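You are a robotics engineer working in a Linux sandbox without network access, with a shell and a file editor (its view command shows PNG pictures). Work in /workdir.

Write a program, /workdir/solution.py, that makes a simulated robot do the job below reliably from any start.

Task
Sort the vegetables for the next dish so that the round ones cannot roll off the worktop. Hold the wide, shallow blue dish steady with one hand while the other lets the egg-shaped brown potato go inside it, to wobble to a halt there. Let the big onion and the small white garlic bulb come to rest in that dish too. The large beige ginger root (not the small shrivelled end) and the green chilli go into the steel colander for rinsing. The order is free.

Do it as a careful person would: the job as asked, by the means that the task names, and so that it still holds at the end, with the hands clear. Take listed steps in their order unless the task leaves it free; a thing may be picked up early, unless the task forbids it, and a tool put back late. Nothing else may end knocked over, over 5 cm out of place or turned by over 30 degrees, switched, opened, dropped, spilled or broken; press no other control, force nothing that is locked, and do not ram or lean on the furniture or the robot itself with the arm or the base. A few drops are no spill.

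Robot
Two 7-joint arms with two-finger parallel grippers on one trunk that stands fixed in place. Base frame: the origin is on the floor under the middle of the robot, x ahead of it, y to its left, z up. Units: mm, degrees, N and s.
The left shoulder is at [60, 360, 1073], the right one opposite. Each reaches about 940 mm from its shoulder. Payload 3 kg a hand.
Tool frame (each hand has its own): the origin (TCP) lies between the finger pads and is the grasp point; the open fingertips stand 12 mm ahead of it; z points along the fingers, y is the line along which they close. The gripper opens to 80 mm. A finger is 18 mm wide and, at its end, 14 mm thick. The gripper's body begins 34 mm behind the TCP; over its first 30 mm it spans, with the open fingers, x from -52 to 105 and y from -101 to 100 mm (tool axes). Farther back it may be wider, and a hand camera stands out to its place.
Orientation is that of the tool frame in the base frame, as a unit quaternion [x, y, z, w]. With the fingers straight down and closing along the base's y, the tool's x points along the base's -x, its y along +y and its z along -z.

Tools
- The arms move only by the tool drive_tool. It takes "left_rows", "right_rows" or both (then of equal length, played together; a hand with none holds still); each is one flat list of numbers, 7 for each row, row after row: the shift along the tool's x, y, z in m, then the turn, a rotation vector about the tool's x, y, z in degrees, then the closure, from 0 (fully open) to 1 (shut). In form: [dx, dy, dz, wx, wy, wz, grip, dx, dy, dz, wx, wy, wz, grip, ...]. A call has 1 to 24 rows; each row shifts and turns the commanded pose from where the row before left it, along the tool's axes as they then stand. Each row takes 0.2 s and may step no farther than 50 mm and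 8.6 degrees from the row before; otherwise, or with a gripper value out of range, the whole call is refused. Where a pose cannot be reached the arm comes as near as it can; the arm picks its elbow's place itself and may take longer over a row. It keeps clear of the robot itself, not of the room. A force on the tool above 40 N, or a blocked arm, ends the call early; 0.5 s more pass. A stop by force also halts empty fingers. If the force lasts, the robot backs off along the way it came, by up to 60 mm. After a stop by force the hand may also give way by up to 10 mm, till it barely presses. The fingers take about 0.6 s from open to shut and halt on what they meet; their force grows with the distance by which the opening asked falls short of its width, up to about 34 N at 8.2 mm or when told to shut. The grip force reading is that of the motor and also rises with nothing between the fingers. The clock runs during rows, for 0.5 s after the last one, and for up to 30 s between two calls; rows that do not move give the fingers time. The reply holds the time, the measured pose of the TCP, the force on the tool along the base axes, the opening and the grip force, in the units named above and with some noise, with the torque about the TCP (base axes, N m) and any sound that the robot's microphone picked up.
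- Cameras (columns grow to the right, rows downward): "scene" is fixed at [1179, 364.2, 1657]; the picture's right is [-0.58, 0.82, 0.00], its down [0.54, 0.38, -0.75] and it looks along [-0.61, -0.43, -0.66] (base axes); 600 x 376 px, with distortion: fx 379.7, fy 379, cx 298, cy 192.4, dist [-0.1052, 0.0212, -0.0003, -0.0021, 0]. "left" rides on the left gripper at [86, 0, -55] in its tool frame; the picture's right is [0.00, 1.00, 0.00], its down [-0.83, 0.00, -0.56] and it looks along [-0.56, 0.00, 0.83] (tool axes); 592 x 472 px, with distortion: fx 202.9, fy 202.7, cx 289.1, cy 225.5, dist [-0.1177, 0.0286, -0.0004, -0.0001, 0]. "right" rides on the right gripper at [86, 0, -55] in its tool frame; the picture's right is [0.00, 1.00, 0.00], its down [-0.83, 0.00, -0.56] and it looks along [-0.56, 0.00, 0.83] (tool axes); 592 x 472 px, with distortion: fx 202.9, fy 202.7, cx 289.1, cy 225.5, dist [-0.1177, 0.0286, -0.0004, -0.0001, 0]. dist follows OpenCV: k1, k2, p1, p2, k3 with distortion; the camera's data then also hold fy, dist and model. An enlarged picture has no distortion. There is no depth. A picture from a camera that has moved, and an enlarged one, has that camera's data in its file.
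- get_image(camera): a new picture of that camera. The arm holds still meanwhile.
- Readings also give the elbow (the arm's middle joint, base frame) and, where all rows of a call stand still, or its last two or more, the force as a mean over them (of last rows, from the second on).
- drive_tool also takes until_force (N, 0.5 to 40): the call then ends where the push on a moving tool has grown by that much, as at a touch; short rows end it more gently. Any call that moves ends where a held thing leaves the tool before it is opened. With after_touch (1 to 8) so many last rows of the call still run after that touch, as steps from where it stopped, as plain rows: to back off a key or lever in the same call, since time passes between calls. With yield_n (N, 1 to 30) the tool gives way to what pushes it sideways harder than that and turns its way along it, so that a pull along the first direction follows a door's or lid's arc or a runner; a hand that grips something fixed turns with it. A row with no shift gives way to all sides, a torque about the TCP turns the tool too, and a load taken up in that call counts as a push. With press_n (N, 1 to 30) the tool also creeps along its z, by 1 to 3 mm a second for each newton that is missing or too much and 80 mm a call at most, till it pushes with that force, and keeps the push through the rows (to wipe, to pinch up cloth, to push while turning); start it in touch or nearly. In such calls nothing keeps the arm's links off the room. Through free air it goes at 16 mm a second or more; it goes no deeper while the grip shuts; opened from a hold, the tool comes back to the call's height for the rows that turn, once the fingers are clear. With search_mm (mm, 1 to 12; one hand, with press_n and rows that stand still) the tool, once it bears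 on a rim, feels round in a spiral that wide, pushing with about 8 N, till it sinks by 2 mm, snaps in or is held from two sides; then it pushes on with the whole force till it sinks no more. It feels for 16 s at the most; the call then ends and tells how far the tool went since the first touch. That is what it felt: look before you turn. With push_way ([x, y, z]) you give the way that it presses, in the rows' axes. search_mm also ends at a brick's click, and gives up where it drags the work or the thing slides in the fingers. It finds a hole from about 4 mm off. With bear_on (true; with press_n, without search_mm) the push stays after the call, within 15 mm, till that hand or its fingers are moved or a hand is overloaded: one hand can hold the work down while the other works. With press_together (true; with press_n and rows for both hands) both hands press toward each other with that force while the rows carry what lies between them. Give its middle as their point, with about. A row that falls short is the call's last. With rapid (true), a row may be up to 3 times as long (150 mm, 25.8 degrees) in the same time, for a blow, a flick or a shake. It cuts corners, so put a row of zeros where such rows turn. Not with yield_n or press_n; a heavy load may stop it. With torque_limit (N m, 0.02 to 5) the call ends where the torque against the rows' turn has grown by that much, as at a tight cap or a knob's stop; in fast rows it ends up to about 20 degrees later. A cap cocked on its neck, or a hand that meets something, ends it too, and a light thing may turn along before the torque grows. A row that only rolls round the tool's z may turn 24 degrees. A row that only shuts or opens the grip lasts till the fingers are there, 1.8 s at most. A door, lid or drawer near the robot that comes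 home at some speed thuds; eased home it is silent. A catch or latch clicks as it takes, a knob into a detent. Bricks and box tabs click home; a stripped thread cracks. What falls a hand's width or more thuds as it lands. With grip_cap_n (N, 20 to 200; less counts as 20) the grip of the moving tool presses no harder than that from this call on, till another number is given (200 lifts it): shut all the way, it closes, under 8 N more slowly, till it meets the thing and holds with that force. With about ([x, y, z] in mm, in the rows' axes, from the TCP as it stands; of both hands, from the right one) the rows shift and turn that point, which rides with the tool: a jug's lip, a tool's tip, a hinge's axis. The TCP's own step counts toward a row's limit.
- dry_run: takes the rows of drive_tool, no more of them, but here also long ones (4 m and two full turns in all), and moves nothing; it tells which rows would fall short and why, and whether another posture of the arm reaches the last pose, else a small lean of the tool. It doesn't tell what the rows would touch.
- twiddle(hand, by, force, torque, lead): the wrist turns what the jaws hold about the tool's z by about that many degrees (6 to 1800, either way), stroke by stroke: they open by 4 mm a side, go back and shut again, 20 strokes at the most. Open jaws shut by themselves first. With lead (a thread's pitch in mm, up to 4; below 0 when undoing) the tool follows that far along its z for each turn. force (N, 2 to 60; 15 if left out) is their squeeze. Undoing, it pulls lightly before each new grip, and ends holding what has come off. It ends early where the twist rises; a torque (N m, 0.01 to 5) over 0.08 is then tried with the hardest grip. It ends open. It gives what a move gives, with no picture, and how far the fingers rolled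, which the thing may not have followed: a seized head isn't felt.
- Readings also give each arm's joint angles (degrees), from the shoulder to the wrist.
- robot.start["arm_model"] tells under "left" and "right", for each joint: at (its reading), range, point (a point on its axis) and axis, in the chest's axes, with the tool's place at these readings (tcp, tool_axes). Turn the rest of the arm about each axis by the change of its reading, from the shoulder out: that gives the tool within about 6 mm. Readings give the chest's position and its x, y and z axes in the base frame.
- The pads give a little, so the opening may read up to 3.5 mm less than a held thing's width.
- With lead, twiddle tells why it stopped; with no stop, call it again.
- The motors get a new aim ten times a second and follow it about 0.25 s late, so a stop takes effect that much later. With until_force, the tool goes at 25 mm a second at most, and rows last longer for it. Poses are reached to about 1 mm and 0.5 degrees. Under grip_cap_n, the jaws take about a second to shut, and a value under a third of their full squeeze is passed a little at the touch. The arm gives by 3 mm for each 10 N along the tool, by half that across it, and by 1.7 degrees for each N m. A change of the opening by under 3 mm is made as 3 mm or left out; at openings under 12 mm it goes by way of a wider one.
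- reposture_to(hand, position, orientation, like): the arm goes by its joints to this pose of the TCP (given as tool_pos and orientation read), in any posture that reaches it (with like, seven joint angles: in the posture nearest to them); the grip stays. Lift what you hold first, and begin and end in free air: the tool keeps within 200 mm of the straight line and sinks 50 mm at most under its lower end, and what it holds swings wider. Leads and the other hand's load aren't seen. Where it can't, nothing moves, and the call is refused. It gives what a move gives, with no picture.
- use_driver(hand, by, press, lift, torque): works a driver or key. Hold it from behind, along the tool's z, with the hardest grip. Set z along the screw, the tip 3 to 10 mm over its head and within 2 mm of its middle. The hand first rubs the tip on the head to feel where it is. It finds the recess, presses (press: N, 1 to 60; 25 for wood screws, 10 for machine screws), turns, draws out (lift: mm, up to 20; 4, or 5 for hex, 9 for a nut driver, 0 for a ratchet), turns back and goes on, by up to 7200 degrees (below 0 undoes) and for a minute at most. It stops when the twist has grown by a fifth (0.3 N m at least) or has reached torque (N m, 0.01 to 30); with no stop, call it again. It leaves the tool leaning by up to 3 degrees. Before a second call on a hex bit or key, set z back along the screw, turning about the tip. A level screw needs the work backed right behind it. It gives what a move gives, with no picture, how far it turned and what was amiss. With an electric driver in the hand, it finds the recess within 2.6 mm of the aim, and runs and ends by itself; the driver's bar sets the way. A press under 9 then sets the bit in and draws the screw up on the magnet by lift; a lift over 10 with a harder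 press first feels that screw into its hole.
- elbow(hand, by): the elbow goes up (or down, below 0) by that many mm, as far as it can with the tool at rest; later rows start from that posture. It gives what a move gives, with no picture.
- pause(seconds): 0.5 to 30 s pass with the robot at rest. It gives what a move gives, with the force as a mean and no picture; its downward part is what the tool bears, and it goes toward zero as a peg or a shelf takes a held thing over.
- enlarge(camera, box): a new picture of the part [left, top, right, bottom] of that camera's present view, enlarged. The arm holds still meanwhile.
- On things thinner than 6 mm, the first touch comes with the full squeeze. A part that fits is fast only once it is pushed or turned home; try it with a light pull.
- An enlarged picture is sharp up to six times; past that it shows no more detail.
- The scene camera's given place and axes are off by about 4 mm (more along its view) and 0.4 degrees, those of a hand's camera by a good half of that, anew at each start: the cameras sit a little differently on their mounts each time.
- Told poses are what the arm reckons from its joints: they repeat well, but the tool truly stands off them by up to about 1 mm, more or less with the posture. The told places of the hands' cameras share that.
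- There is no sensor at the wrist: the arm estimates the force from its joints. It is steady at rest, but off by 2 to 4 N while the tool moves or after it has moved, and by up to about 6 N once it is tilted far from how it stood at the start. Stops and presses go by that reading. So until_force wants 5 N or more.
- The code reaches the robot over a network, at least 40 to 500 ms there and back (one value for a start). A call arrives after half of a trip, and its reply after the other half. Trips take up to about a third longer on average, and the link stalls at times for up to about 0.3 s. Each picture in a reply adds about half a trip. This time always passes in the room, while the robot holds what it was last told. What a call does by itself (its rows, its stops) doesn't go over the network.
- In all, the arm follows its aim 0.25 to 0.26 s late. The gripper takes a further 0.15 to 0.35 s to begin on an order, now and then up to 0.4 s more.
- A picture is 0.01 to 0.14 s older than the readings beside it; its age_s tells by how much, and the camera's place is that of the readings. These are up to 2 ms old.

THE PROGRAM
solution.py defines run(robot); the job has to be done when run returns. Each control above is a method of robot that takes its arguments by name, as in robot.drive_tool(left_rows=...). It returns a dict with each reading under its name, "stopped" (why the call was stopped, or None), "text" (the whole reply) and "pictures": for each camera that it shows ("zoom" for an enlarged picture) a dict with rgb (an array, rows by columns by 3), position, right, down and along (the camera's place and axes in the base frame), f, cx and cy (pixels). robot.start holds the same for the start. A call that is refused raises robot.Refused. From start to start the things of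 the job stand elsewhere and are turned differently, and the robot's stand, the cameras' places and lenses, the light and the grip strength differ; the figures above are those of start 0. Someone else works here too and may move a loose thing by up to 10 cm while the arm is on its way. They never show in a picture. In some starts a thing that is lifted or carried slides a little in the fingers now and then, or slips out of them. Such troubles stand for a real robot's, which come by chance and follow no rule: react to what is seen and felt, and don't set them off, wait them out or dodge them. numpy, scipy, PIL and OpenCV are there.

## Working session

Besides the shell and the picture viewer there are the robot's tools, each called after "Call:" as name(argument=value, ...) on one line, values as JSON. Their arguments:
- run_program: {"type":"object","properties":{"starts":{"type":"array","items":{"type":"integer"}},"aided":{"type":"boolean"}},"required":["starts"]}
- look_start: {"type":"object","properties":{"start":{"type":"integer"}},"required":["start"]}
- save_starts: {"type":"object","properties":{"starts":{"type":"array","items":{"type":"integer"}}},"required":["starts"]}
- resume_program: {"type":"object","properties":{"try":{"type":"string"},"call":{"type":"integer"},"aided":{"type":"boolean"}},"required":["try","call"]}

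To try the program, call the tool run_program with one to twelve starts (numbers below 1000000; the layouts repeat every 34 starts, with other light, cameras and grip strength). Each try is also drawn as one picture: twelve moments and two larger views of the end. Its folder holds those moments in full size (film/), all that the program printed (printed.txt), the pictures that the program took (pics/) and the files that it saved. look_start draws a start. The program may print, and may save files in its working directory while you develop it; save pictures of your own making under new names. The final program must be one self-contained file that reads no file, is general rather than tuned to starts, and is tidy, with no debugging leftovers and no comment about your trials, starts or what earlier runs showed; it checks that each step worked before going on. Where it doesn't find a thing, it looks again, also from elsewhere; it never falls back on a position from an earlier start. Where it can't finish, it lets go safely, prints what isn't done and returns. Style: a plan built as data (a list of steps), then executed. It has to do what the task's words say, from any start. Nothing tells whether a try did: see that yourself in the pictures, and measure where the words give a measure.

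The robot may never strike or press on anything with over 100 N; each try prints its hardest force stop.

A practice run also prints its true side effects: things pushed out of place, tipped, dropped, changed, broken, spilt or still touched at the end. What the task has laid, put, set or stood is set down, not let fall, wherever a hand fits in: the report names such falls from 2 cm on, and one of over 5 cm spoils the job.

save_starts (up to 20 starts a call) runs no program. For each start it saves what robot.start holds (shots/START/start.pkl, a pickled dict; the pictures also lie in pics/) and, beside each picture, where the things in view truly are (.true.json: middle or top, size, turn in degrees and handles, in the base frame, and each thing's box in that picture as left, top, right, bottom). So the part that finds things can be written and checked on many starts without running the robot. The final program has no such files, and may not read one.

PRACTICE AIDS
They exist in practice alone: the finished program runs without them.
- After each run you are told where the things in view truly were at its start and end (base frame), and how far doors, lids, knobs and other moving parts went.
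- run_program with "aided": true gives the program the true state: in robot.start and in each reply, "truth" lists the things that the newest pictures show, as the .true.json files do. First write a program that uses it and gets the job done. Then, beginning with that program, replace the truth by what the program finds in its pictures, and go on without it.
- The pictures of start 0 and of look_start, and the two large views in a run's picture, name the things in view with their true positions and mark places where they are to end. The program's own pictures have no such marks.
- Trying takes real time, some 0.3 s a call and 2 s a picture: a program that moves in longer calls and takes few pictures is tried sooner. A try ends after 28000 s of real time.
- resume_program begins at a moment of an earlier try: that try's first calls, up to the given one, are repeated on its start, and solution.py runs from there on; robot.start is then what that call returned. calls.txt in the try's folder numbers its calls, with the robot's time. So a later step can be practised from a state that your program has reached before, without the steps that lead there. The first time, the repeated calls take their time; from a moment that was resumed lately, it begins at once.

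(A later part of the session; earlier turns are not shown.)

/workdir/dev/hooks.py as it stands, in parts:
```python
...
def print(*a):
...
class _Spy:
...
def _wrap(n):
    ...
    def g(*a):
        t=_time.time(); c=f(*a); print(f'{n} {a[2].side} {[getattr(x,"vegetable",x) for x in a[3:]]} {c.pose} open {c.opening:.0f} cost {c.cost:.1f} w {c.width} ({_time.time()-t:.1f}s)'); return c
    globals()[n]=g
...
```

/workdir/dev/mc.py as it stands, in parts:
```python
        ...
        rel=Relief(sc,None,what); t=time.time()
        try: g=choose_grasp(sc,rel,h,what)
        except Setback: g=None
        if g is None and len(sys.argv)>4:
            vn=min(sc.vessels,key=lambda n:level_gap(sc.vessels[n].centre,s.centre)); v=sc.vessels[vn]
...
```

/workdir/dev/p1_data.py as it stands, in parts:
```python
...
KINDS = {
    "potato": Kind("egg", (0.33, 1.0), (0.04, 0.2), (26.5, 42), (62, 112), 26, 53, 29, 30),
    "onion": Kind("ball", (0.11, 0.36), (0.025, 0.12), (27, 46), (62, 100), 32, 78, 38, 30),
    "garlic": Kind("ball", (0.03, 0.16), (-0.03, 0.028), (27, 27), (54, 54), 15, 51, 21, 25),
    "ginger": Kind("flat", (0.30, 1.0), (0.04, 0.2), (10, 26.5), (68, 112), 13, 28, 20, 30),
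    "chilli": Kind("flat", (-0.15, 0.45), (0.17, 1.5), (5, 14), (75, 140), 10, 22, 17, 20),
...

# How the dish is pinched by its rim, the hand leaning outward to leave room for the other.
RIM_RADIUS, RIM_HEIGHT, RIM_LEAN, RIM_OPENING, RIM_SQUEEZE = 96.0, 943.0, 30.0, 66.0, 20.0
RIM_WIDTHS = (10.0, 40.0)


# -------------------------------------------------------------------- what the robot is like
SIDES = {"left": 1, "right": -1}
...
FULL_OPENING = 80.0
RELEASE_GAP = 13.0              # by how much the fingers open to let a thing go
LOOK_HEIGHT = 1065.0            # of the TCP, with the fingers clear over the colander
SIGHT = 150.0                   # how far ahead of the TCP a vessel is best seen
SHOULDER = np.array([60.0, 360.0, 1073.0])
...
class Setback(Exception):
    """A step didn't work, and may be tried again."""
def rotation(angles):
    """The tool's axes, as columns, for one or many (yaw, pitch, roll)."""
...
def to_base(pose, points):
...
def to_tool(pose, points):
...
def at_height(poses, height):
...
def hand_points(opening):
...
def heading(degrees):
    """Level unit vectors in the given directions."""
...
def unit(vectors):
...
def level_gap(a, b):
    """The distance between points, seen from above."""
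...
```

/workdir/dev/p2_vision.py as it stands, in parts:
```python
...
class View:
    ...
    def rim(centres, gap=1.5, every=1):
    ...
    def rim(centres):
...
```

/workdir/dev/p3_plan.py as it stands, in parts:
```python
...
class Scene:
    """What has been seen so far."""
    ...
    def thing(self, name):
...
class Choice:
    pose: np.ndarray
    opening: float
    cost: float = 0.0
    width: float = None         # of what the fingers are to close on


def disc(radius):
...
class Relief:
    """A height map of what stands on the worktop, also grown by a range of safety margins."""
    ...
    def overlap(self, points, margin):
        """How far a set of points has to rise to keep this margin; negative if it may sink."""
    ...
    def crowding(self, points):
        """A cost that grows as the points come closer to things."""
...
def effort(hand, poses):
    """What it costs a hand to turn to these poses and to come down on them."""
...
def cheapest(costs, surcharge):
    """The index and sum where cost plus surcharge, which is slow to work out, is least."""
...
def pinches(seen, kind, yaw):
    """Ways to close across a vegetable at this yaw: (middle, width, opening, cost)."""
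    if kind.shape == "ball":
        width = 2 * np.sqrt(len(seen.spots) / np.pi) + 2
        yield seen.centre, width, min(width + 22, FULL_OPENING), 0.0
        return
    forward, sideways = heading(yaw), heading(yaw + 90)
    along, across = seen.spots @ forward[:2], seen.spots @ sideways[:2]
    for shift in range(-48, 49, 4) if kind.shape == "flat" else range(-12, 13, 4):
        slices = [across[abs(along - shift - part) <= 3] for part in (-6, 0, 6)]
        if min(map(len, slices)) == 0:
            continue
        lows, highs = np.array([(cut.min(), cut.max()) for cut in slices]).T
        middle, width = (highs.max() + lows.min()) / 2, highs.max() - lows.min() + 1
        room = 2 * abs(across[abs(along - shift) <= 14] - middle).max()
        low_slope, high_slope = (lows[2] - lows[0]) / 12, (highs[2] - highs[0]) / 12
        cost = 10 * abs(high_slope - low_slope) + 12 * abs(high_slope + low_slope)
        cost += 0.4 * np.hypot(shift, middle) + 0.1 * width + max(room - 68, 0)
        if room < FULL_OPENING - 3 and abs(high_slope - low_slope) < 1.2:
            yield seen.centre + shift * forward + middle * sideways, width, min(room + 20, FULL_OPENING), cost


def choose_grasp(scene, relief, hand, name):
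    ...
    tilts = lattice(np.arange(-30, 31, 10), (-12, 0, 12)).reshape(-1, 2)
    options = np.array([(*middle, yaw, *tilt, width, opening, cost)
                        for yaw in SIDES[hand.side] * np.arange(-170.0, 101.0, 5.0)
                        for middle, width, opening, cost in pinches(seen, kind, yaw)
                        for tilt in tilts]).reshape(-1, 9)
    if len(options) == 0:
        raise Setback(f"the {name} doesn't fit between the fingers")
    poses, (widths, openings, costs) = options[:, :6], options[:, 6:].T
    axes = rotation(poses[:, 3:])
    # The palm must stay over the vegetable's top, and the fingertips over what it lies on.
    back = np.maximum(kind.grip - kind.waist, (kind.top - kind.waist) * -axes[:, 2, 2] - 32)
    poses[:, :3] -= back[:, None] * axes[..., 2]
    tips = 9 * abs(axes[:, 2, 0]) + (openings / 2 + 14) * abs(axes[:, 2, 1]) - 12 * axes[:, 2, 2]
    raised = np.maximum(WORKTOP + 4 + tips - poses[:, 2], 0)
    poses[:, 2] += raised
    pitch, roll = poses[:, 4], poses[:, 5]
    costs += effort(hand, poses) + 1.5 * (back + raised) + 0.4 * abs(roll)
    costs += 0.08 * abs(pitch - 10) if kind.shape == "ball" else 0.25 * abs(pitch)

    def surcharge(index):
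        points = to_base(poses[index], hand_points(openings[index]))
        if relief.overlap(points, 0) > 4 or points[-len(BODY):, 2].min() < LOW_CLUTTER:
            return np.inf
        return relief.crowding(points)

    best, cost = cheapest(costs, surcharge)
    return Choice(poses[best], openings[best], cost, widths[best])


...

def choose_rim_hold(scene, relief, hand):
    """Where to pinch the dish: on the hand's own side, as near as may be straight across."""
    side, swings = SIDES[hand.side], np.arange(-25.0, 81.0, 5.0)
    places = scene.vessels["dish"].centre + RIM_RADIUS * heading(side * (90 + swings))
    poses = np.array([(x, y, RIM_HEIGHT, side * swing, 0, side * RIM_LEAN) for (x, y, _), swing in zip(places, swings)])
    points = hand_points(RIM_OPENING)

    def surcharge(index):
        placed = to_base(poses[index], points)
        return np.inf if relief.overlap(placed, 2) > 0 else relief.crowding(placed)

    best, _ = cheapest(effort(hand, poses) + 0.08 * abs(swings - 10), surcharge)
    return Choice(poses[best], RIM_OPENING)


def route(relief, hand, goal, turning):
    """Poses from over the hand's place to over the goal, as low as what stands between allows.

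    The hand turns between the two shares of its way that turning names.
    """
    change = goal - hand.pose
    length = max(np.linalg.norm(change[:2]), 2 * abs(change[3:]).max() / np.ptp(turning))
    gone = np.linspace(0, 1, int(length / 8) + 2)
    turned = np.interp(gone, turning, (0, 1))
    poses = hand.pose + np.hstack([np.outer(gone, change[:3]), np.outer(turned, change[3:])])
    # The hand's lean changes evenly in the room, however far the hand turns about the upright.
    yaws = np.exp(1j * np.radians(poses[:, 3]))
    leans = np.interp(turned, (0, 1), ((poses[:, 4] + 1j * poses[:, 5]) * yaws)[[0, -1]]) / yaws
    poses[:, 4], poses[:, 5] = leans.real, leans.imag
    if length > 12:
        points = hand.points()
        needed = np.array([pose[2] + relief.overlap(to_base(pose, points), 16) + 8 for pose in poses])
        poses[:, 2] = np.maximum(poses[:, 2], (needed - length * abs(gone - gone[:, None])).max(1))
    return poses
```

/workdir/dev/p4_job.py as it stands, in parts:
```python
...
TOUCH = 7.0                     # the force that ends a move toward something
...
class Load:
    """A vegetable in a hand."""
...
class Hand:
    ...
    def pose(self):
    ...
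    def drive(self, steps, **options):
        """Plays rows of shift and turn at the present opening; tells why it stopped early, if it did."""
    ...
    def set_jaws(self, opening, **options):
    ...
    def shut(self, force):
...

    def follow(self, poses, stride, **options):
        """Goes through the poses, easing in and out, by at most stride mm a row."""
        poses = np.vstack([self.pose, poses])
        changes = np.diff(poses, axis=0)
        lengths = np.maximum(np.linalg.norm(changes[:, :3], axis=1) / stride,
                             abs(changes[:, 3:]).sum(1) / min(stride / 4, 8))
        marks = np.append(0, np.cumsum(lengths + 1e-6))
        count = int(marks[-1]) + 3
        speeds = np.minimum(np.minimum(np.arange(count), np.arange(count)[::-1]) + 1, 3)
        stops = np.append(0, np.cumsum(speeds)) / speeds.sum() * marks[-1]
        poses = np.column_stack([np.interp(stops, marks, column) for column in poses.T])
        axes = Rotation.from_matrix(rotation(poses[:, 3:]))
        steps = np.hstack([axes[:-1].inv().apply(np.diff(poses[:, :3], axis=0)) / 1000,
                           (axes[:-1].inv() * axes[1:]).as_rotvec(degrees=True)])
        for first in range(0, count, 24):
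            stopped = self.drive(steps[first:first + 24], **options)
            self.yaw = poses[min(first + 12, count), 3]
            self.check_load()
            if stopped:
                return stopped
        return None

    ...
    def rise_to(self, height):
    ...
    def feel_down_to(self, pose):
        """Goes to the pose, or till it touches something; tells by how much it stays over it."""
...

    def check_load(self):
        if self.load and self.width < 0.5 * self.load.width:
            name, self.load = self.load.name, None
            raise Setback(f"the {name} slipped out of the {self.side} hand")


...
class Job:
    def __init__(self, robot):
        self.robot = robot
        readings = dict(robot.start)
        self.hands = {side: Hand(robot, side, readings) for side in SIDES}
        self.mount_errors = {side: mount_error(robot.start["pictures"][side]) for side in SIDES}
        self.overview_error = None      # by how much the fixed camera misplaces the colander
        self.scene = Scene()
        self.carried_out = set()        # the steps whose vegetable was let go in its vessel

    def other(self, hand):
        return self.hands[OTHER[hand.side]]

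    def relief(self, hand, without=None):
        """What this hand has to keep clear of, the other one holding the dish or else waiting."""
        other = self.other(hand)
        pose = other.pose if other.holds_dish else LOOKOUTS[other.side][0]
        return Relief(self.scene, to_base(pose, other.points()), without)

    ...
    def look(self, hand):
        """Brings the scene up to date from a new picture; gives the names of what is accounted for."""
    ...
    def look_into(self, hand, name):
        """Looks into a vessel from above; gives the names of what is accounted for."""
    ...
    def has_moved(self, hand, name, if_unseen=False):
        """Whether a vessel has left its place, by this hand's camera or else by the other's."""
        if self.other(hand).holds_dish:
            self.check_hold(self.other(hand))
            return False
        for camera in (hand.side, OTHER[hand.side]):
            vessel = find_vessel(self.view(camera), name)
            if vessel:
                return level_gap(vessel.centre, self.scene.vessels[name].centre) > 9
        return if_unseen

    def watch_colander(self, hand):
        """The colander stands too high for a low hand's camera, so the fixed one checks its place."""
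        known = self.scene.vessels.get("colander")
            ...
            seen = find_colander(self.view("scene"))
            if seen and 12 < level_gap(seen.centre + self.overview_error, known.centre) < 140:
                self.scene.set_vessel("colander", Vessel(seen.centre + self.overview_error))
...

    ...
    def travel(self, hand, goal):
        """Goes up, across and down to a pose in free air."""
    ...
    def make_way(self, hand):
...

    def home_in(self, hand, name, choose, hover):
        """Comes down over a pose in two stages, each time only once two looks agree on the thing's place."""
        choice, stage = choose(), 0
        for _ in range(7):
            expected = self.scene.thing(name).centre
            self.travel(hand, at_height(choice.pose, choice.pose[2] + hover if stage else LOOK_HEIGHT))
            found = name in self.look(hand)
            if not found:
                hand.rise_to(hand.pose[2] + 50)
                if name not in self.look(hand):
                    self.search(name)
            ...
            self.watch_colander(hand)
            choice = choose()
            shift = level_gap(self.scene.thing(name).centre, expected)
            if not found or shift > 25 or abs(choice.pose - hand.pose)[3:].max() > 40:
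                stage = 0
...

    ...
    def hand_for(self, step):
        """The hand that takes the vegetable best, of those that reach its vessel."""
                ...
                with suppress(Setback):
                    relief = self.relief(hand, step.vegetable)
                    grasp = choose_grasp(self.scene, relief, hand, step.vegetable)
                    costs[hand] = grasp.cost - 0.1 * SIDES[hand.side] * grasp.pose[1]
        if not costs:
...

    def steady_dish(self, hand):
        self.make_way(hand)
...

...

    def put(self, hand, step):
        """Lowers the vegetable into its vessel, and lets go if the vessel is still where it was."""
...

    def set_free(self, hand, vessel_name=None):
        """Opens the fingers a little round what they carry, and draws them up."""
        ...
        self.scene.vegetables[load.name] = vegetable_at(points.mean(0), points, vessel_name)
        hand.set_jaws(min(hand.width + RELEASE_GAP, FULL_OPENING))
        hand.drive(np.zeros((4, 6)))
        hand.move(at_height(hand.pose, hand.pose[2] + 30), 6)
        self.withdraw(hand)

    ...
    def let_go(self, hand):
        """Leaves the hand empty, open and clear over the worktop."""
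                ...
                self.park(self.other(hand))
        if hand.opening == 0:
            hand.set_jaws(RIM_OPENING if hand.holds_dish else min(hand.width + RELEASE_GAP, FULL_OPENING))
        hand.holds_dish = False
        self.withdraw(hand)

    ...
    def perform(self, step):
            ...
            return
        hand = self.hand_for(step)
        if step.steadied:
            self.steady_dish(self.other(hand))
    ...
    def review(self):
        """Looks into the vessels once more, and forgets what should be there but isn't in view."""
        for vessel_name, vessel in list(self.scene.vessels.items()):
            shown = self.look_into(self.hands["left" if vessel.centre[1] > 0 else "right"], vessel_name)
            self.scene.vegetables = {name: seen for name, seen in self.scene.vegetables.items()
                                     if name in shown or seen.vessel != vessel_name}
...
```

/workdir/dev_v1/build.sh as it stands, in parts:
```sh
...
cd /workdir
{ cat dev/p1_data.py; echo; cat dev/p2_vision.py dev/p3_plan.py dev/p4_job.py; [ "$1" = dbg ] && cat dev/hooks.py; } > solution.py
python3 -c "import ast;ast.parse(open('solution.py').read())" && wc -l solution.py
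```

View /workdir/view/o.png

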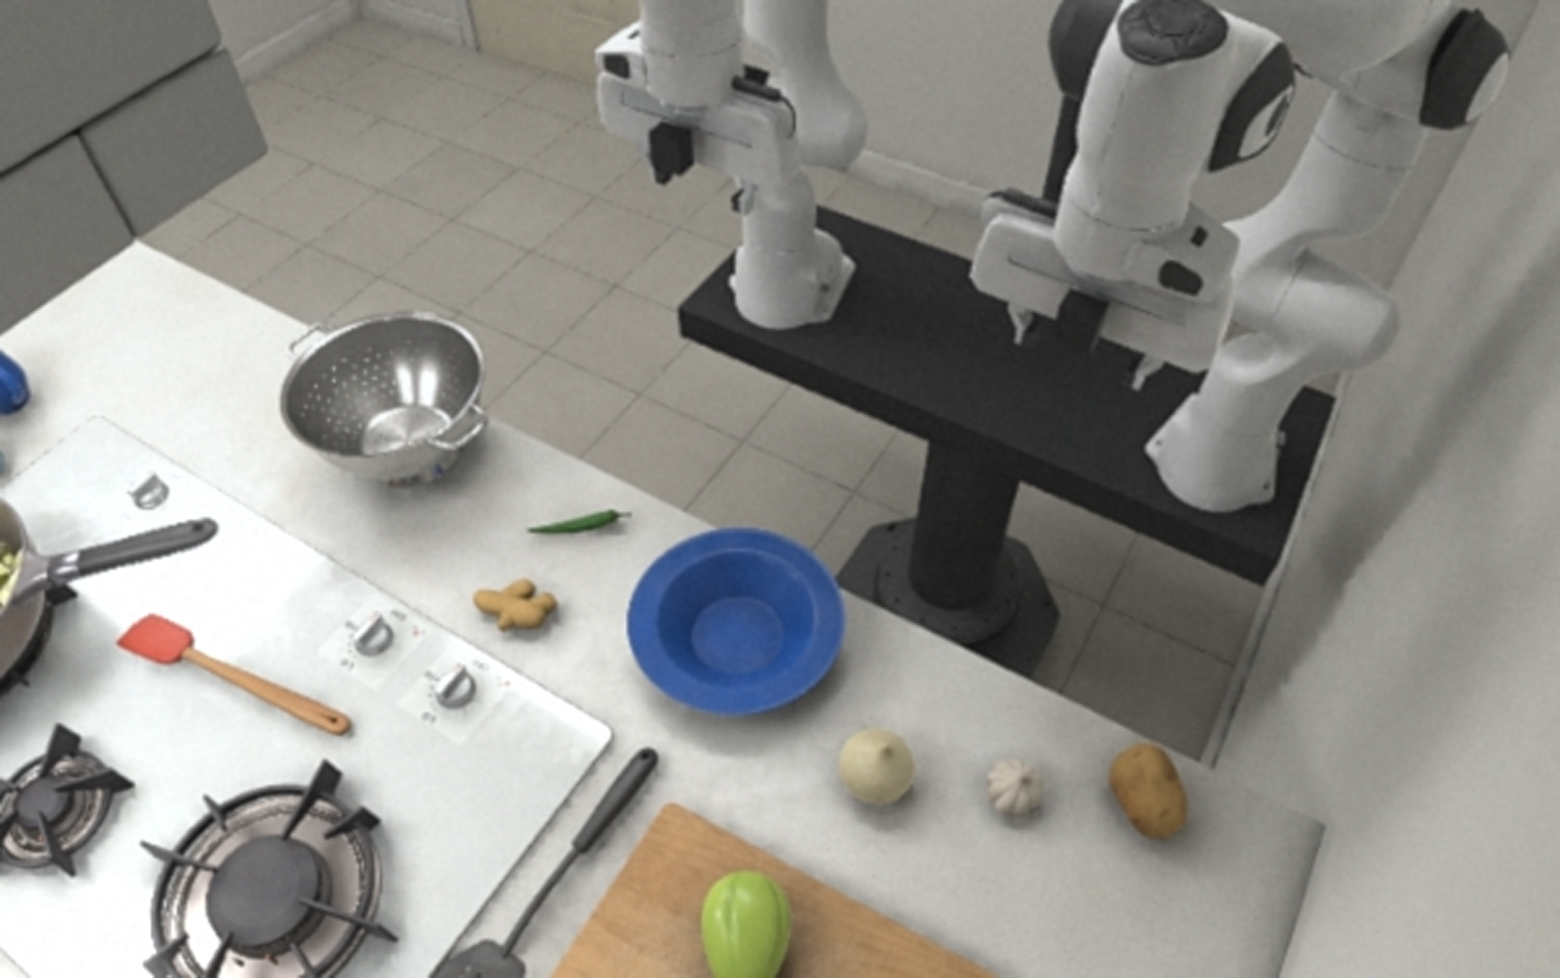

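```bash
cd /workdir; python3 - <<'EOF'
def sub(path, old, new):
    s=open(path).read(); assert s.count(old)==1,(path,old,s.count(old)); open(path,'w').write(s.replace(old,new))
P1,P2,P3,P4='dev/p1_data.py','dev/p2_vision.py','dev/p3_plan.py','dev/p4_job.py'
sub(P1,'(10, 26.5), (68, 112)','(10, 26.5), (55, 112)')
sub(P1,'''
# How the dish is pinched by its rim, the hand leaning outward to leave room for the other.
RIM_RADIUS, RIM_HEIGHT, RIM_LEAN, RIM_OPENING, RIM_SQUEEZE = 96.0, 943.0, 30.0, 66.0, 20.0
RIM_WIDTHS = (10.0, 40.0)
''','''
# No hand reaches a vegetable this near the colander's middle, till the colander is drawn aside.
COLANDER_SHELTER, COLANDER_SHIFT = 165.0, 42.0


@dataclass(frozen=True)
class RimHold:
    """How a vessel is pinched by its rim."""
    radius: float
    height: float
    lean: float                 # of the hand, outward
    opening: float
    widths: tuple               # range of what the fingers then close on
    squeeze: float = 20.0


RIM_HOLDS = {"dish": RimHold(96, 943, 30, 66, (10, 40)), "colander": RimHold(115, 1020, 5, 44, (3, 25))}
''')

sub(P3,'''    width: float = None         # of what the fingers are to close on
''','''    width: float = None         # of what the fingers are to close on
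    awkward: bool = False       # good for drawing the thing out, but not for lifting it
''')
sub(P3,'range(-48, 49, 4) if kind.shape == "flat" else range(-12, 13, 4)','range(-48, 49, 4)')
sub(P3,'''    axes = rotation(poses[:, 3:])
    # The palm''','''    axes, off_centre = rotation(poses[:, 3:]), level_gap(poses, seen.centre) > 16
    # The palm''')
sub(P3,'1.5 * (back + raised) + 0.4 * abs(roll)','1.5 * (back + raised) + 0.4 * abs(roll) + 25 * off_centre')
sub(P3,'''    return Choice(poses[best], openings[best], cost, widths[best])
''','''    overhung = Relief(Scene(scene.vessels)).overlap(seen.surface(0), 7) > 0
    return Choice(poses[best], openings[best], cost, widths[best], not seen.vessel and (overhung or off_centre[best]))


def choose_way_out(scene, relief, name, grasp):
    """The level shift that draws a vegetable to where a hand has room, not toward the worktop's edge."""
    seen = scene.vegetables[name]
    shifts = (np.arange(10, 121, 10)[:, None, None] * heading(np.arange(0, 360, 15))).reshape(-1, 3)
    front = min(thing.centre[0] for thing in (seen, *scene.vessels.values()))
    shifts = shifts[seen.centre[0] + shifts[:, 0] > front - 1]
    around = heading(np.arange(0, 360, 10))
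    room = seen.centre + np.vstack([65 * around, 110 * around + (0, 0, 45)])
    cramped = (relief.overlap((shifts[:, None] + room)[:, :, None], 0) > 0).sum(1)
    hand = to_base(grasp.pose, hand_points(grasp.opening))
    body = seen.surface(0)[::7]
    uncovered = body[relief.overlap(body[:, None], 2) < 0]

    def surcharge(index):
        way = np.linspace(0, shifts[index], 13)[:, None]
        return np.inf if relief.overlap(np.vstack([hand, uncovered]) + way, 0).max() > 4 else 0

    best, _ = cheapest(cramped + 0.08 * np.linalg.norm(shifts, axis=1), surcharge)
    return shifts[best]
''')
s=open(P3).read(); a=s.index('def choose_rim_hold'); b=s.index('def route(')
s=s[:a]+'''def choose_rim_hold(scene, relief, hand, name):
    """Where to pinch a vessel: on the hand's own side, off its handles, nearly straight across."""
    hold, vessel, side = RIM_HOLDS[name], scene.vessels[name], SIDES[hand.side]
    swings = np.arange(-25.0, 81.0, 5.0)
    if vessel.handles is not None:
        swings = swings[abs(heading(side * (90 + swings)) @ heading(vessel.handles)) < 0.8]
    places = vessel.centre + hold.radius * heading(side * (90 + swings))
    poses = np.array([(x, y, hold.height, side * swing, 0, side * hold.lean)
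                      for (x, y, _), swing in zip(places, swings)])
    points = hand_points(hold.opening)

    def surcharge(index):
        placed = to_base(poses[index], points)
        return np.inf if relief.overlap(placed, 2) > 0 else relief.crowding(placed)

    best, _ = cheapest(effort(hand, poses) + 0.08 * abs(swings - 10), surcharge)
    return Choice(poses[best], hold.opening)


'''+s[b:]
open(P3,'w').write(s)

sub(P4,'''    def check_load(self):''','''    def slide(self, shift):
        """Draws what it grips over the worktop, unless that meets something."""
        self.follow(self.pose + (*shift, 0, 0, 0), 8, until_force=TOUCH)

    def reach_round_rim(self, hold):
        self.set_jaws(hold.opening)
        if self.feel_down_to(hold.pose) > 4:
            raise Setback("the fingers didn't get round the rim")

    def check_hold(self, name):
        thinnest, thickest = RIM_HOLDS[name].widths
        if not thinnest < self.width < thickest:
            raise Setback(f"the {name} isn't held")

    def check_load(self):''')
sub(P4,'''        self.carried_out = set()        # the steps whose vegetable was let go in its vessel
''','''        self.carried_out = set()        # the steps whose vegetable was let go in its vessel
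        self.colander_shifted = False   # that is done once at most, to leave it near its place
''')
sub(P4,'''    def relief(self, hand, without=None):''','''    def hand_near(self, name):
        return self.hands["left" if self.scene.thing(name).centre[1] > 0 else "right"]

    def relief(self, hand, without=None):''')
sub(P4,'''            self.check_hold(self.other(hand))
            return False''','''            self.other(hand).check_hold("dish")
            return False''')
sub(P4,'if seen and 12 < level_gap','if seen and 30 < level_gap')
sub(P4,'''            expected = self.scene.thing(name).centre
            self.travel(hand, at_height(choice.pose, choice.pose[2] + hover if stage else LOOK_HEIGHT))
            found = name in self.look(hand)
            if not found:
''','''            expected, last = self.scene.thing(name).centre, choice
            self.travel(hand, at_height(choice.pose, choice.pose[2] + hover if stage else LOOK_HEIGHT))
            if name not in self.look(hand):
''')
sub(P4,'if not found or shift > 25 or abs(choice.pose - hand.pose)[3:].max() > 40:','if shift > 25 or abs(choice.pose - last.pose)[3:].max() > 40:')
s=open(P4).read(); a=s.index('    def steady_dish'); b=s.index('    def put(')
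s=s[:a]+'''    def rim_hold_for(self, hand, name):
        return choose_rim_hold(self.scene, self.relief(hand, name), hand, name)

    def grasp_for(self, hand, name):
        if self.is_sheltered(name):
            raise Setback(f"the {name} lies too far under the colander")
        return choose_grasp(self.scene, self.relief(hand, name), hand, name)

    def is_sheltered(self, name):
        seen, colander = self.scene.vegetables[name], self.scene.vessels.get("colander")
        if colander is None or seen.vessel or self.colander_shifted:
            return False
        return level_gap(seen.centre, colander.centre) < COLANDER_SHELTER

    def shift_colander(self, name):
        """Draws the colander a little way off a vegetable."""
        hand = self.hand_near("colander")
        self.look_into(hand, "colander")
        hold = self.rim_hold_for(hand, "colander")
        self.travel(hand, at_height(hold.pose, LOOK_HEIGHT))
        hand.reach_round_rim(hold)
        hand.shut(RIM_HOLDS["colander"].squeeze)
        hand.check_hold("colander")
        self.colander_shifted = True
        away = self.scene.vessels["colander"].centre - self.scene.vegetables[name].centre
        hand.slide(COLANDER_SHIFT * unit(away * (1, 1, 0)))
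        self.let_go(hand)
        self.look_into(hand, "colander")

    def steady_dish(self, hand):
        self.make_way(hand)
        hand.reach_round_rim(self.home_in(hand, "dish", self.rim_hold_for))
        if self.has_moved(self.other(hand), "dish"):
            raise Setback("the dish has been moved")
        hand.shut(RIM_HOLDS["dish"].squeeze)
        hand.holds_dish = True
        hand.check_hold("dish")

    def pick(self, hand, name):
        """Lifts the vegetable. One that is hemmed in is first drawn out, and then taken anew."""
        for _ in range(3):
            grasp = self.home_in(hand, name, self.grasp_for)
            if not grasp.awkward:
                self.grip(hand, name, grasp)
                hand.rise_to(hand.pose[2] + 20)
                return
            way_out = choose_way_out(self.scene, self.relief(hand, name), name, grasp)
            self.grip(hand, name, grasp)
            hand.slide(way_out)
            self.set_free(hand)
        raise Setback(f"the {name} can't be drawn clear")

    def grip(self, hand, name, grasp):
        kind = KINDS[name]
        if grasp.opening < hand.opening - 3:
            hand.set_jaws(grasp.opening)
        if hand.feel_down_to(grasp.pose) > 5:
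            raise Setback(f"the hand met something on its way down to the {name}")
        hand.shut(kind.squeeze)
        if not max(grasp.width - 14, 6) < hand.width < grasp.width + 10:
            raise Setback(f"the fingers didn't close on the {name} as they should")
        seen = self.scene.vegetables.pop(name)
        surface = np.vstack([seen.surface(-kind.waist)[::13], seen.surface(kind.waist)[::13]])
        hand.load = Load(name, to_tool(at_height(grasp.pose, hand.pose[2]), surface), hand.pose, hand.width)

'''+s[b:]
open(P4,'w').write(s)
sub(P4,'def home_in(self, hand, name, choose, hover):','def home_in(self, hand, name, choose):')
sub(P4,'choice, stage = choose(), 0','choice, stage = choose(hand, name), 0')
sub(P4,'choice.pose[2] + hover if stage','choice.pose[2] + HOVER if stage')
sub(P4,'            choice = choose()\n','            choice = choose(hand, name)\n')
sub(P1,'''SIGHT = 150.0 ''','''HOVER = 66.0                    # how far over a grip the hand takes its last look
SIGHT = 150.0 ''')
sub(P4,'''                    relief = self.relief(hand, step.vegetable)
                    grasp = choose_grasp(self.scene, relief, hand, step.vegetable)
''','''                    grasp = self.grasp_for(hand, step.vegetable)
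''')
sub(P4,'''        if hand.opening == 0:
            hand.set_jaws(RIM_OPENING if hand.holds_dish else min(hand.width + RELEASE_GAP, FULL_OPENING))
        hand.holds_dish = False
''','''            hand.set_jaws(RIM_HOLDS["dish"].opening)
            hand.holds_dish = False
        if hand.opening == 0:
            hand.loosen()
''')
sub(P4,'''        hand.set_jaws(min(hand.width + RELEASE_GAP, FULL_OPENING))
        hand.drive(np.zeros((4, 6)))
''','''        hand.loosen()
''')
sub(P4,'''    def follow(self, poses, stride''','''    def loosen(self):
        self.set_jaws(min(self.width + RELEASE_GAP, FULL_OPENING))
        self.drive(np.zeros((4, 6)))

    def follow(self, poses, stride''')
sub(P4,'''        hand = self.hand_for(step)
''','''        if self.is_sheltered(step.vegetable):
            self.shift_colander(step.vegetable)
        hand = self.hand_for(step)
''')
sub(P4,'''        for vessel_name, vessel in list(self.scene.vessels.items()):
            shown = self.look_into(self.hands["left" if vessel.centre[1] > 0 else "right"], vessel_name)
''','''        for vessel_name in list(self.scene.vessels):
            shown = self.look_into(self.hand_near(vessel_name), vessel_name)
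''')
sub('dev/hooks.py',"w {c.width} (","w {c.width} {'AWKWARD' if c.awkward else ''} (")
open('dev/hooks.py','a').write('''_cw=choose_way_out
def choose_way_out(*a):
    r=_cw(*a); print('Setback? no: way out',a[2],r); return r
''')
s=open('dev/mc.py').read(); a=s.index("        try: g=choose_grasp(sc,rel,h,what)\n        except Setback: g=None\n        if g is None and len")
s=s[:a]+'''        v=sc.vessels['colander']; note=''
        if level_gap(v.centre,s.centre)<COLANDER_SHELTER:
            v.centre=v.centre+42*unit((v.centre-s.centre)*(1,1,0)); note='shifted '; choose_rim_hold(sc,Relief(sc,None,'colander'),h,'colander')
        worst=0; n=0
        try:
            for n in range(4):
                rel=Relief(sc,None,what); g=choose_grasp(sc,rel,h,what); worst=max(worst,g.cost)
                note+=f"[rc {level_gap(s.centre,v.centre):.0f} rd {level_gap(s.centre,sc.vessels['dish'].centre):.0f} {g.pose[3:]} c{g.cost:.0f} w{g.width:.0f} off{level_gap(g.pose,s.centre):.0f}] "
                if not g.awkward: break
                d=choose_way_out(sc,rel,what,g); s.centre=s.centre+d; note+=f'{d[:2]} '
        except Setback: worst=np.inf
        res.append((worst,n>0,n>1,'shifted' in note))
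        if worst>75 or n>1 or len(sys.argv)>4 and n: print(k,i,note,'FAIL' if np.isinf(worst) else '','%.1fs'%(time.time()-t))
    r=np.array(res); print(who,what,len(r),'none',np.isinf(r[:,0]).mean().round(3),'>75',(r[:,0]>75).mean().round(3),'drawn, twice, shifted %.3f %.3f %.3f'%tuple(r[:,1:].mean(0)))
'''
open('dev/mc.py','w').write(s)
EOF
dev/build.sh dbg; (python3 dev/mc.py ginger ginger 120 v > /tmp/a.txt &  python3 dev/mc.py chilli chilli 120 > /tmp/b.txt; wait); cat /tmp/a.txt /tmp/b.txt
```

```text
1425 solution.py
0 0 [rc 294 rd 148 [-45.   0.   0.] c56 w53 off25] [ 28. -28.] [rc 274 rd 185 [75.  0.  0.] c24 w67 off11]   0.6s
3 3 [rc 326 rd 121 [-60.   0.   0.] c37 w62 off12] [ 30. -52.] [rc 283 rd 181 [-25.   0.   0.] c19 w65 off1]   0.4s
7 7 [rc 184 rd 247 [130.  20.   0.] c58 w67 off15] [-20.  35.] [rc 217 rd 213 [-75.   0.   0.] c28 w62 off8]   0.7s
9 9 shifted [rc 194 rd 282 [-45. -10.   0.] c32 w67 off15] [ 0. 70.] [rc 263 rd 212 [60.  0.  0.] c22 w56 off9]   0.4s
15 15 [rc 175 rd 256 [-65. -20.  12.] c66 w67 off17] [17. 10.] [rc 187 rd 247 [115.  20.   0.] c38 w67 off13] [30. 52.] [rc 244 rd 201 [25.  0.  0.] c24 w57 off2]   1.0s
17 17 [rc 306 rd 142 [-65.   0.   0.] c22 w65 off1] [ 20. -35.] [rc 278 rd 182 [-65.   0.   0.] c22 w65 off1]   0.4s
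19 19 [rc 187 rd 294 [-60. -20.  12.] c52 w55 off14] [ 0. 40.] [rc 226 rd 254 [-60.   0.   0.] c25 w55 off12]   0.6s
20 0 [rc 178 rd 262 [95. 20.  0.] c75 w60 off28] [61. 35.] [rc 233 rd 246 [15.  0.  0.] c21 w65 off1]   0.8s
22 2 [rc 177 rd 259 [-70. -10.   0.] c70 w31 off34] [45. 78.] [rc 264 rd 193 [95.  0.  0.] c20 w65 off1]   0.9s
23 3 [rc 286 rd 152 [-50.   0.   0.] c25 w57 off9] [ 15. -26.] [rc 263 rd 181 [-50.   0.   0.] c24 w60 off8]   0.4s
27 7 [rc 312 rd 154 [-60.   0. -12.] c40 w55 off12] [ 15. -26.] [rc 293 rd 184 [90.  0. 12.] c38 w65 off2]   0.4s
28 8 [rc 327 rd 153 [-45. -10.   0.] c27 w67 off10] [ 15. -26.] [rc 307 rd 182 [-45. -10.   0.] c30 w67 off10]   0.4s
29 9 [rc 170 rd 262 [-55. -10.   0.] c71 w21 off39] [ 0. 60.] [rc 229 rd 202 [-70.   0.   0.] c27 w63 off4]   0.9s
30 10 [rc 297 rd 147 [95.  0.  0.] c25 w55 off12] [ 10. -39.] [rc 261 rd 186 [65. 10.  0.] c25 w65 off2]   0.4s
31 11 [rc 170 rd 383 [-50. -20.  12.] c91 w47 off34] [ 0. 60.] [rc 230 rd 323 [-65.   0.   0.] c25 w60 off8]   1.4s
32 12 [rc 178 rd 266 [70. 20. 12.] c71 w60 off14] [ 0. 50.] [rc 226 rd 217 [65. 10.  0.] c26 w56 off9]   0.8s
35 15 [rc 317 rd 118 [95.  0.  0.] c36 w55 off12] [ 35. -61.] [rc 264 rd 186 [95.  0.  0.] c24 w55 off12]   0.4s
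37 17 [rc 167 rd 269 [-75. -10.   0.] c70 w27 off42] [ 0. 60.] [rc 226 rd 210 [-65.   0.   0.] c21 w65 off1]   1.1s
39 19 [rc 334 rd 159 [90.  0.  0.] c20 w65 off1] [ 15. -26.] [rc 313 rd 188 [90.  0.  0.] c21 w65 off1]   0.4s
42 2 [rc 304 rd 157 [95.  0.  0.] c22 w65 off1] [ 15. -26.] [rc 284 rd 187 [95.  0.  0.] c26 w65 off1]   0.4s
45 5 [rc 313 rd 126 [-55.   0.   0.] c58 w69 off23] [ 30. -52.] [rc 261 rd 184 [55.  0.  0.] c26 w67 off14]   0.6s
46 6 [rc 184 rd 248 [30. 10. 12.] c67 w62 off14] [87. 23.] [rc 233 rd 245 [15.  0.  0.] c19 w65 off1]   0.7s
54 14 shifted [rc 179 rd 297 [20. 20. 12.] c76 w65 off14] [64. 64.] [rc 259 rd 247 [-5.  0.  0.] c18 w65 off1]   0.9s
55 15 [rc 312 rd 135 [95.  0.  0.] c26 w55 off12] [ 13. -48.] [rc 268 rd 185 [60.  0.  0.] c23 w65 off1]   0.4s
56 16 [rc 300 rd 144 [110.   0.   0.] c21 w65 off1] [ 20. -35.] [rc 271 rd 184 [-70.   0.   0.] c21 w65 off1]   0.4s
59 19 [rc 343 rd 166 [90.  0.  0.] c20 w65 off1] [ 17. -10.] [rc 340 rd 182 [90.  0.  0.] c20 w65 off1]   0.4s
64 4 [rc 369 rd 166 [-55.   0.   0.] c21 w65 off1] [ 10. -17.] [rc 355 rd 186 [-55.   0.   0.] c21 w65 off1]   0.4s
65 5 [rc 286 rd 153 [-45.   0.   0.] c35 w67 off14] [ 35. -20.] [rc 267 rd 183 [55.  0.  0.] c28 w67 off14]   0.4s
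67 7 [rc 179 rd 262 [110.  20.   0.] c60 w64 off14] [57. 57.] [rc 252 rd 225 [135.  20.   0.] c34 w67 off15]   0.7s
68 8 shifted [rc 195 rd 277 [110.  20.   0.] c38 w55 off14] [49. 49.] [rc 258 rd 245 [80.  0.  0.] c22 w65 off1]   0.5s
69 9 [rc 294 rd 139 [80.  0.  0.] c21 w65 off1] [ -0. -30.] [rc 264 rd 169 [60.  0.  0.] c22 w56 off9]   0.4s
70 10 [rc 331 rd 140 [100.   0.   0.] c32 w56 off8] [ -0. -50.] [rc 284 rd 183 [65.  0.  0.] c22 w65 off1]   0.4s
72 12 [rc 183 rd 261 [15.  0. 12.] c76 w28 off38] [49. 49.] [rc 247 rd 229 [5. 0. 0.] c24 w60 off8]   0.8s
75 15 [rc 308 rd 150 [95.  0.  0.] c25 w55 off12] [-10. -39.] [rc 268 rd 181 [60.  0.  0.] c23 w65 off1]   0.4s
80 0 [rc 319 rd 129 [-45.   0.   0.] c56 w53 off25] [ 42. -42.] [rc 290 rd 187 [-15.   0.   0.] c23 w57 off2]   0.6s
82 2 [rc 324 rd 135 [115.   0.   0.] c28 w63 off4] [ -0. -50.] [rc 276 rd 180 [95.  0.  0.] c20 w65 off1]   0.4s
83 3 [rc 310 rd 123 [110.   0.   0.] c43 w66 off13] [ 49. -49.] [rc 270 rd 184 [-25.   0.   0.] c21 w65 off1]   0.5s
85 5 [rc 293 rd 145 [60.  0.  0.] c35 w67 off14] [ 20. -35.] [rc 256 rd 182 [55.  0.  0.] c27 w67 off11]   0.4s
87 7 [rc 171 rd 275 [-90. -10.   0.] c68 w65 off9] [49. 49.] [rc 236 rd 242 [125.  20.   0.] c41 w67 off15]   0.8s
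88 8 [rc 303 rd 130 [110.   0.   0.] c28 w63 off4] [ 42. -42.] [rc 270 rd 187 [80.  0.  0.] c21 w65 off1]   0.4s
90 10 [rc 298 rd 141 [95.  0.  0.] c25 w55 off12] [ 10. -39.] [rc 262 rd 181 [55.  0.  0.] c26 w65 off1]   0.4s
94 14  FAIL 1.1s
95 15 [rc 190 rd 250 [110.  20.   0.] c35 w67 off16] [49. 49.] [rc 254 rd 217 [80.  0.  0.] c25 w63 off4]   0.4s
96 16 [rc 312 rd 123 [105.   0.   0.] c35 w65 off1] [ 30. -52.] [rc 267 rd 182 [-70.   0.   0.] c22 w65 off1]   0.5s
100 0 [rc 166 rd 275 [-85. -10.   0.] c78 w60 off27] [45. 78.] [rc 255 rd 213 [20.  0.  0.] c19 w65 off1]   0.9s
102 2 [rc 302 rd 140 [105.   0.   0.] c23 w65 off1] [ 10. -39.] [rc 266 rd 180 [95.  0.  0.] c20 w65 off1]   0.4s
103 3 [rc 330 rd 126 [-50.   0.   0.] c31 w57 off9] [ 30. -52.] [rc 289 rd 186 [-25.   0.   0.] c19 w65 off1]   0.4s
107 7 [rc 315 rd 134 [-60. -10.   0.] c34 w55 off11] [ 13. -48.] [rc 272 rd 184 [ 90. -10.   0.] c30 w65 off2]   0.4s
108 8 [rc 192 rd 227 [-65. -10.   0.] c40 w54 off13] [-10.  39.] [rc 231 rd 188 [-65.   0.   0.] c24 w54 off12]   0.5s
112 12 [rc 305 rd 127 [85.  0.  0.] c30 w67 off14] [ 69. -40.] [rc 279 rd 185 [50.  0.  0.] c25 w63 off8]   0.4s
115 15 [rc 294 rd 137 [95.  0.  0.] c24 w55 off12] [ 61. -35.] [rc 269 rd 184 [65.  0.  0.] c23 w65 off1]   0.4s
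116 16 [rc 299 rd 150 [110.   0.   0.] c21 w65 off1] [ 20. -35.] [rc 271 rd 190 [-70.   0.   0.] c21 w65 off1]   0.4s
117 17 [rc 307 rd 125 [90.  0.  0.] c29 w60 off8] [ 30. -52.] [rc 260 rd 182 [-65.   0.   0.] c22 w65 off1]   0.4s
119 19 [rc 342 rd 140 [90.  0.  0.] c22 w65 off1] [ 13. -48.] [rc 294 rd 186 [90.  0.  0.] c21 w65 off1]   0.4s
ginger ginger 120 none 0.008 >75 0.042 drawn, twice, shifted 0.442 0.008 0.100
5 5 [rc 296 rd 143 [100.   0.   0.] c18 w18 off0] [  8. -29.] [rc 266 rd 172 [-65.   0.   0.] c34 w21 off12] [-5. -9.] [rc 259 rd 181 [100.   0.   0.] c28 w17 off8] [ 7. -7.] [rc 250 rd 188 [100.   0.   0.] c39 w17 off12]   1.3s
7 7 [rc 177 rd 257 [50. 10. 12.] c80 w17 off37] [ 0. 50.] [rc 226 rd 208 [50. 10.  0.] c22 w19 off13]   1.1s
9 9 [rc 177 rd 259 [60. 20.  0.] c66 w26 off16] [ 5. 19.] [rc 195 rd 239 [70. 10. 12.] c60 w22 off10] [ 0. 10.] [rc 205 rd 229 [70. 10. 12.] c59 w24 off1] [ 9. -5.] [rc 199 rd 233 [55. 20. 12.] c85 w33 off12] [ 0. 30.]   4.1s
12 12 [rc 315 rd 137 [60.  0.  0.] c17 w18 off0] [ -0. -50.] [rc 266 rd 183 [60.  0.  0.] c15 w18 off0] [ -0. -10.] [rc 256 rd 192 [60.  0.  0.] c15 w18 off0]   0.6s
16 16 [rc 288 rd 145 [80.  0.  0.] c17 w18 off1] [ -0. -20.] [rc 268 rd 165 [75.  0.  0.] c17 w18 off4] [ -0. -10.] [rc 258 rd 175 [70.  0.  0.] c20 w19 off1] [ -0. -10.] [rc 248 rd 185 [65.  0.  0.] c21 w20 off4]   0.9s
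17 17 [rc 187 rd 251 [65. 20.  0.] c44 w24 off11] [ 0. 10.] [rc 196 rd 241 [-75. -10.   0.] c37 w20 off13] [ 0. 60.] [rc 256 rd 183 [75.  0.  0.] c25 w22 off4]   1.0s
20 0 [rc 299 rd 136 [90.  0.  0.] c21 w19 off8] [ -0. -30.] [rc 269 rd 166 [90.  0.  0.] c18 w18 off0] [ -0. -10.] [rc 259 rd 175 [90.  0.  0.] c23 w17 off12] [ -0. -10.] [rc 250 rd 185 [-80.   0.   0.] c24 w20 off1]   0.9s
22 2 shifted [rc 170 rd 305 [-30. -10.   0.] c75 w16 off41] [7. 7.] [rc 176 rd 297 [-30. -10.   0.] c65 w17 off37] [7. 7.] [rc 183 rd 290 [-40. -10.  12.] c53 w21 off13] [20. 35.] [rc 217 rd 255 [-35. -10.   0.] c45 w19 off13]   3.3s
28 8 [rc 338 rd 94 [40.  0.  0.] c135 w24 off50] [ -0. -10.] [rc 328 rd 103 [40.  0.  0.] c105 w24 off50] [ -0. -90.] [rc 240 rd 189 [-15.   0.   0.] c22 w17 off8]   4.2s
29 9 [rc 289 rd 142 [90.  0.  0.] c18 w18 off0] [ -0. -10.] [rc 279 rd 152 [95.  0.  0.] c22 w17 off8]  FAIL 0.7s
30 10 shifted [rc 178 rd 300 [-25. -10.   0.] c79 w21 off39] [ 0. 90.] [rc 266 rd 211 [-0.  0.  0.] c16 w18 off1]   1.3s
32 12 [rc 226 rd 209 [85.  0.  0.] c81 w14 off52] [10.  0.] [rc 225 rd 207 [80.  0.  0.] c75 w13 off51] [ 0. 10.] [rc 235 rd 198 [60.  0.  0.] c65 w10 off48] [ 0. 10.] [rc 245 rd 188 [-75.   0.   0.] c58 w36 off15]   3.3s
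44 4 [rc 426 rd 84 [-50. -10. -12.] c164 w35 off38]  FAIL 2.1s
47 7 [rc 175 rd 256 [25. 10. 12.] c88 w27 off28] [-10.   0.] [rc 174 rd 256 [30. 10. 12.] c85 w23 off31] [-7.  7.] [rc 181 rd 249 [30. 10.  0.] c76 w20 off39] [ 0. 40.] [rc 221 rd 209 [45. 10.  0.] c21 w19 off1]   3.2s
49 9 [rc 283 rd 152 [90.  0.  0.] c18 w18 off0] [ -0. -20.] [rc 263 rd 172 [90.  0.  0.] c24 w18 off4] [ 5. -9.] [rc 254 rd 179 [95.  0.  0.] c33 w17 off8]  FAIL 1.0s
56 16 [rc 302 rd 132 [90.  0.  0.] c32 w21 off1] [ -3. -10.] [rc 292 rd 141 [95.  0.  0.] c33 w21 off8] [ -0. -10.] [rc 282 rd 151 [105.   0.   0.] c41 w25 off13] [  3. -10.] [rc 273 rd 161 [-65.   0.   0.] c49 w32 off14] [-5. -9.]   1.7s
60 0 [rc 285 rd 149 [90.  0.  0.] c17 w18 off0] [ -0. -20.] [rc 265 rd 168 [90.  0.  0.] c19 w18 off4] [ -0. -10.] [rc 255 rd 178 [-80.   0.   0.] c24 w20 off1] [ -0. -10.] [rc 245 rd 188 [-80.   0.   0.] c24 w20 off1]   0.9s
63 3 [rc 288 rd 146 [95.  0.  0.] c18 w18 off1] [ -0. -30.] [rc 258 rd 176 [-75.   0.   0.] c23 w20 off1] [ -0. -10.] [rc 249 rd 185 [-75.   0.   0.] c23 w20 off1]   0.7s
68 8 [rc 334 rd 89 [120.  20.  12.] c139 w45 off13]  FAIL 2.3s
76 16 [rc 277 rd 156 [110.   0.   0.] c45 w28 off14] [ -3. -10.] [rc 267 rd 165 [-60.   0.   0.] c52 w35 off15] [-26. -15.] [rc 250 rd 180 [70.  0.  0.] c32 w17 off8]  FAIL 1.5s
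80 0 [rc 278 rd 153 [90.  0.  0.] c17 w18 off4] [-19.  -5.] [rc 272 rd 158 [90.  0.  0.] c17 w18 off4] [ -3. -10.] [rc 263 rd 168 [90.  0.  0.] c21 w17 off8] [ -0. -10.] [rc 253 rd 178 [-80.   0.   0.] c24 w20 off1] [ -0. -10.]   1.0s
94 14 [rc 307 rd 124 [85.  0.  0.] c40 w28 off14] [ -0. -20.] [rc 287 rd 144 [-65.  10.   0.] c25 w17 off9] [10. -3.] [rc 285 rd 146 [-65.   0.   0.] c22 w17 off8] [10.  0.] [rc 285 rd 145 [-60.   0.   0.] c20 w17 off8] [-10.   0.]   1.4s
102 2 [rc 172 rd 258 [-35. -10.   0.] c84 w16 off45] [14. 14.] [rc 188 rd 245 [-40. -10.   0.] c78 w17 off41] [-7.  7.] [rc 194 rd 237 [-40. -10.   0.] c67 w18 off37] [ 7. -7.] [rc 188 rd 245 [-40. -10.   0.] c78 w17 off41] [-7.  7.]   5.5s
104 4 [rc 396 rd 114 [ 50. -10. -12.] c136 w24 off50] [ 18. -68.] [rc 328 rd 182 [-0.  0.  0.] c16 w18 off0]   2.1s
108 8 [rc 322 rd 106 [ 40. -10.   0.] c108 w24 off51] [ -0. -80.] [rc 243 rd 184 [-20.   0.   0.] c22 w20 off4]   2.2s
chilli chilli 120 none 0.042 >75 0.117 drawn, twice, shifted 0.442 0.150 0.125
```

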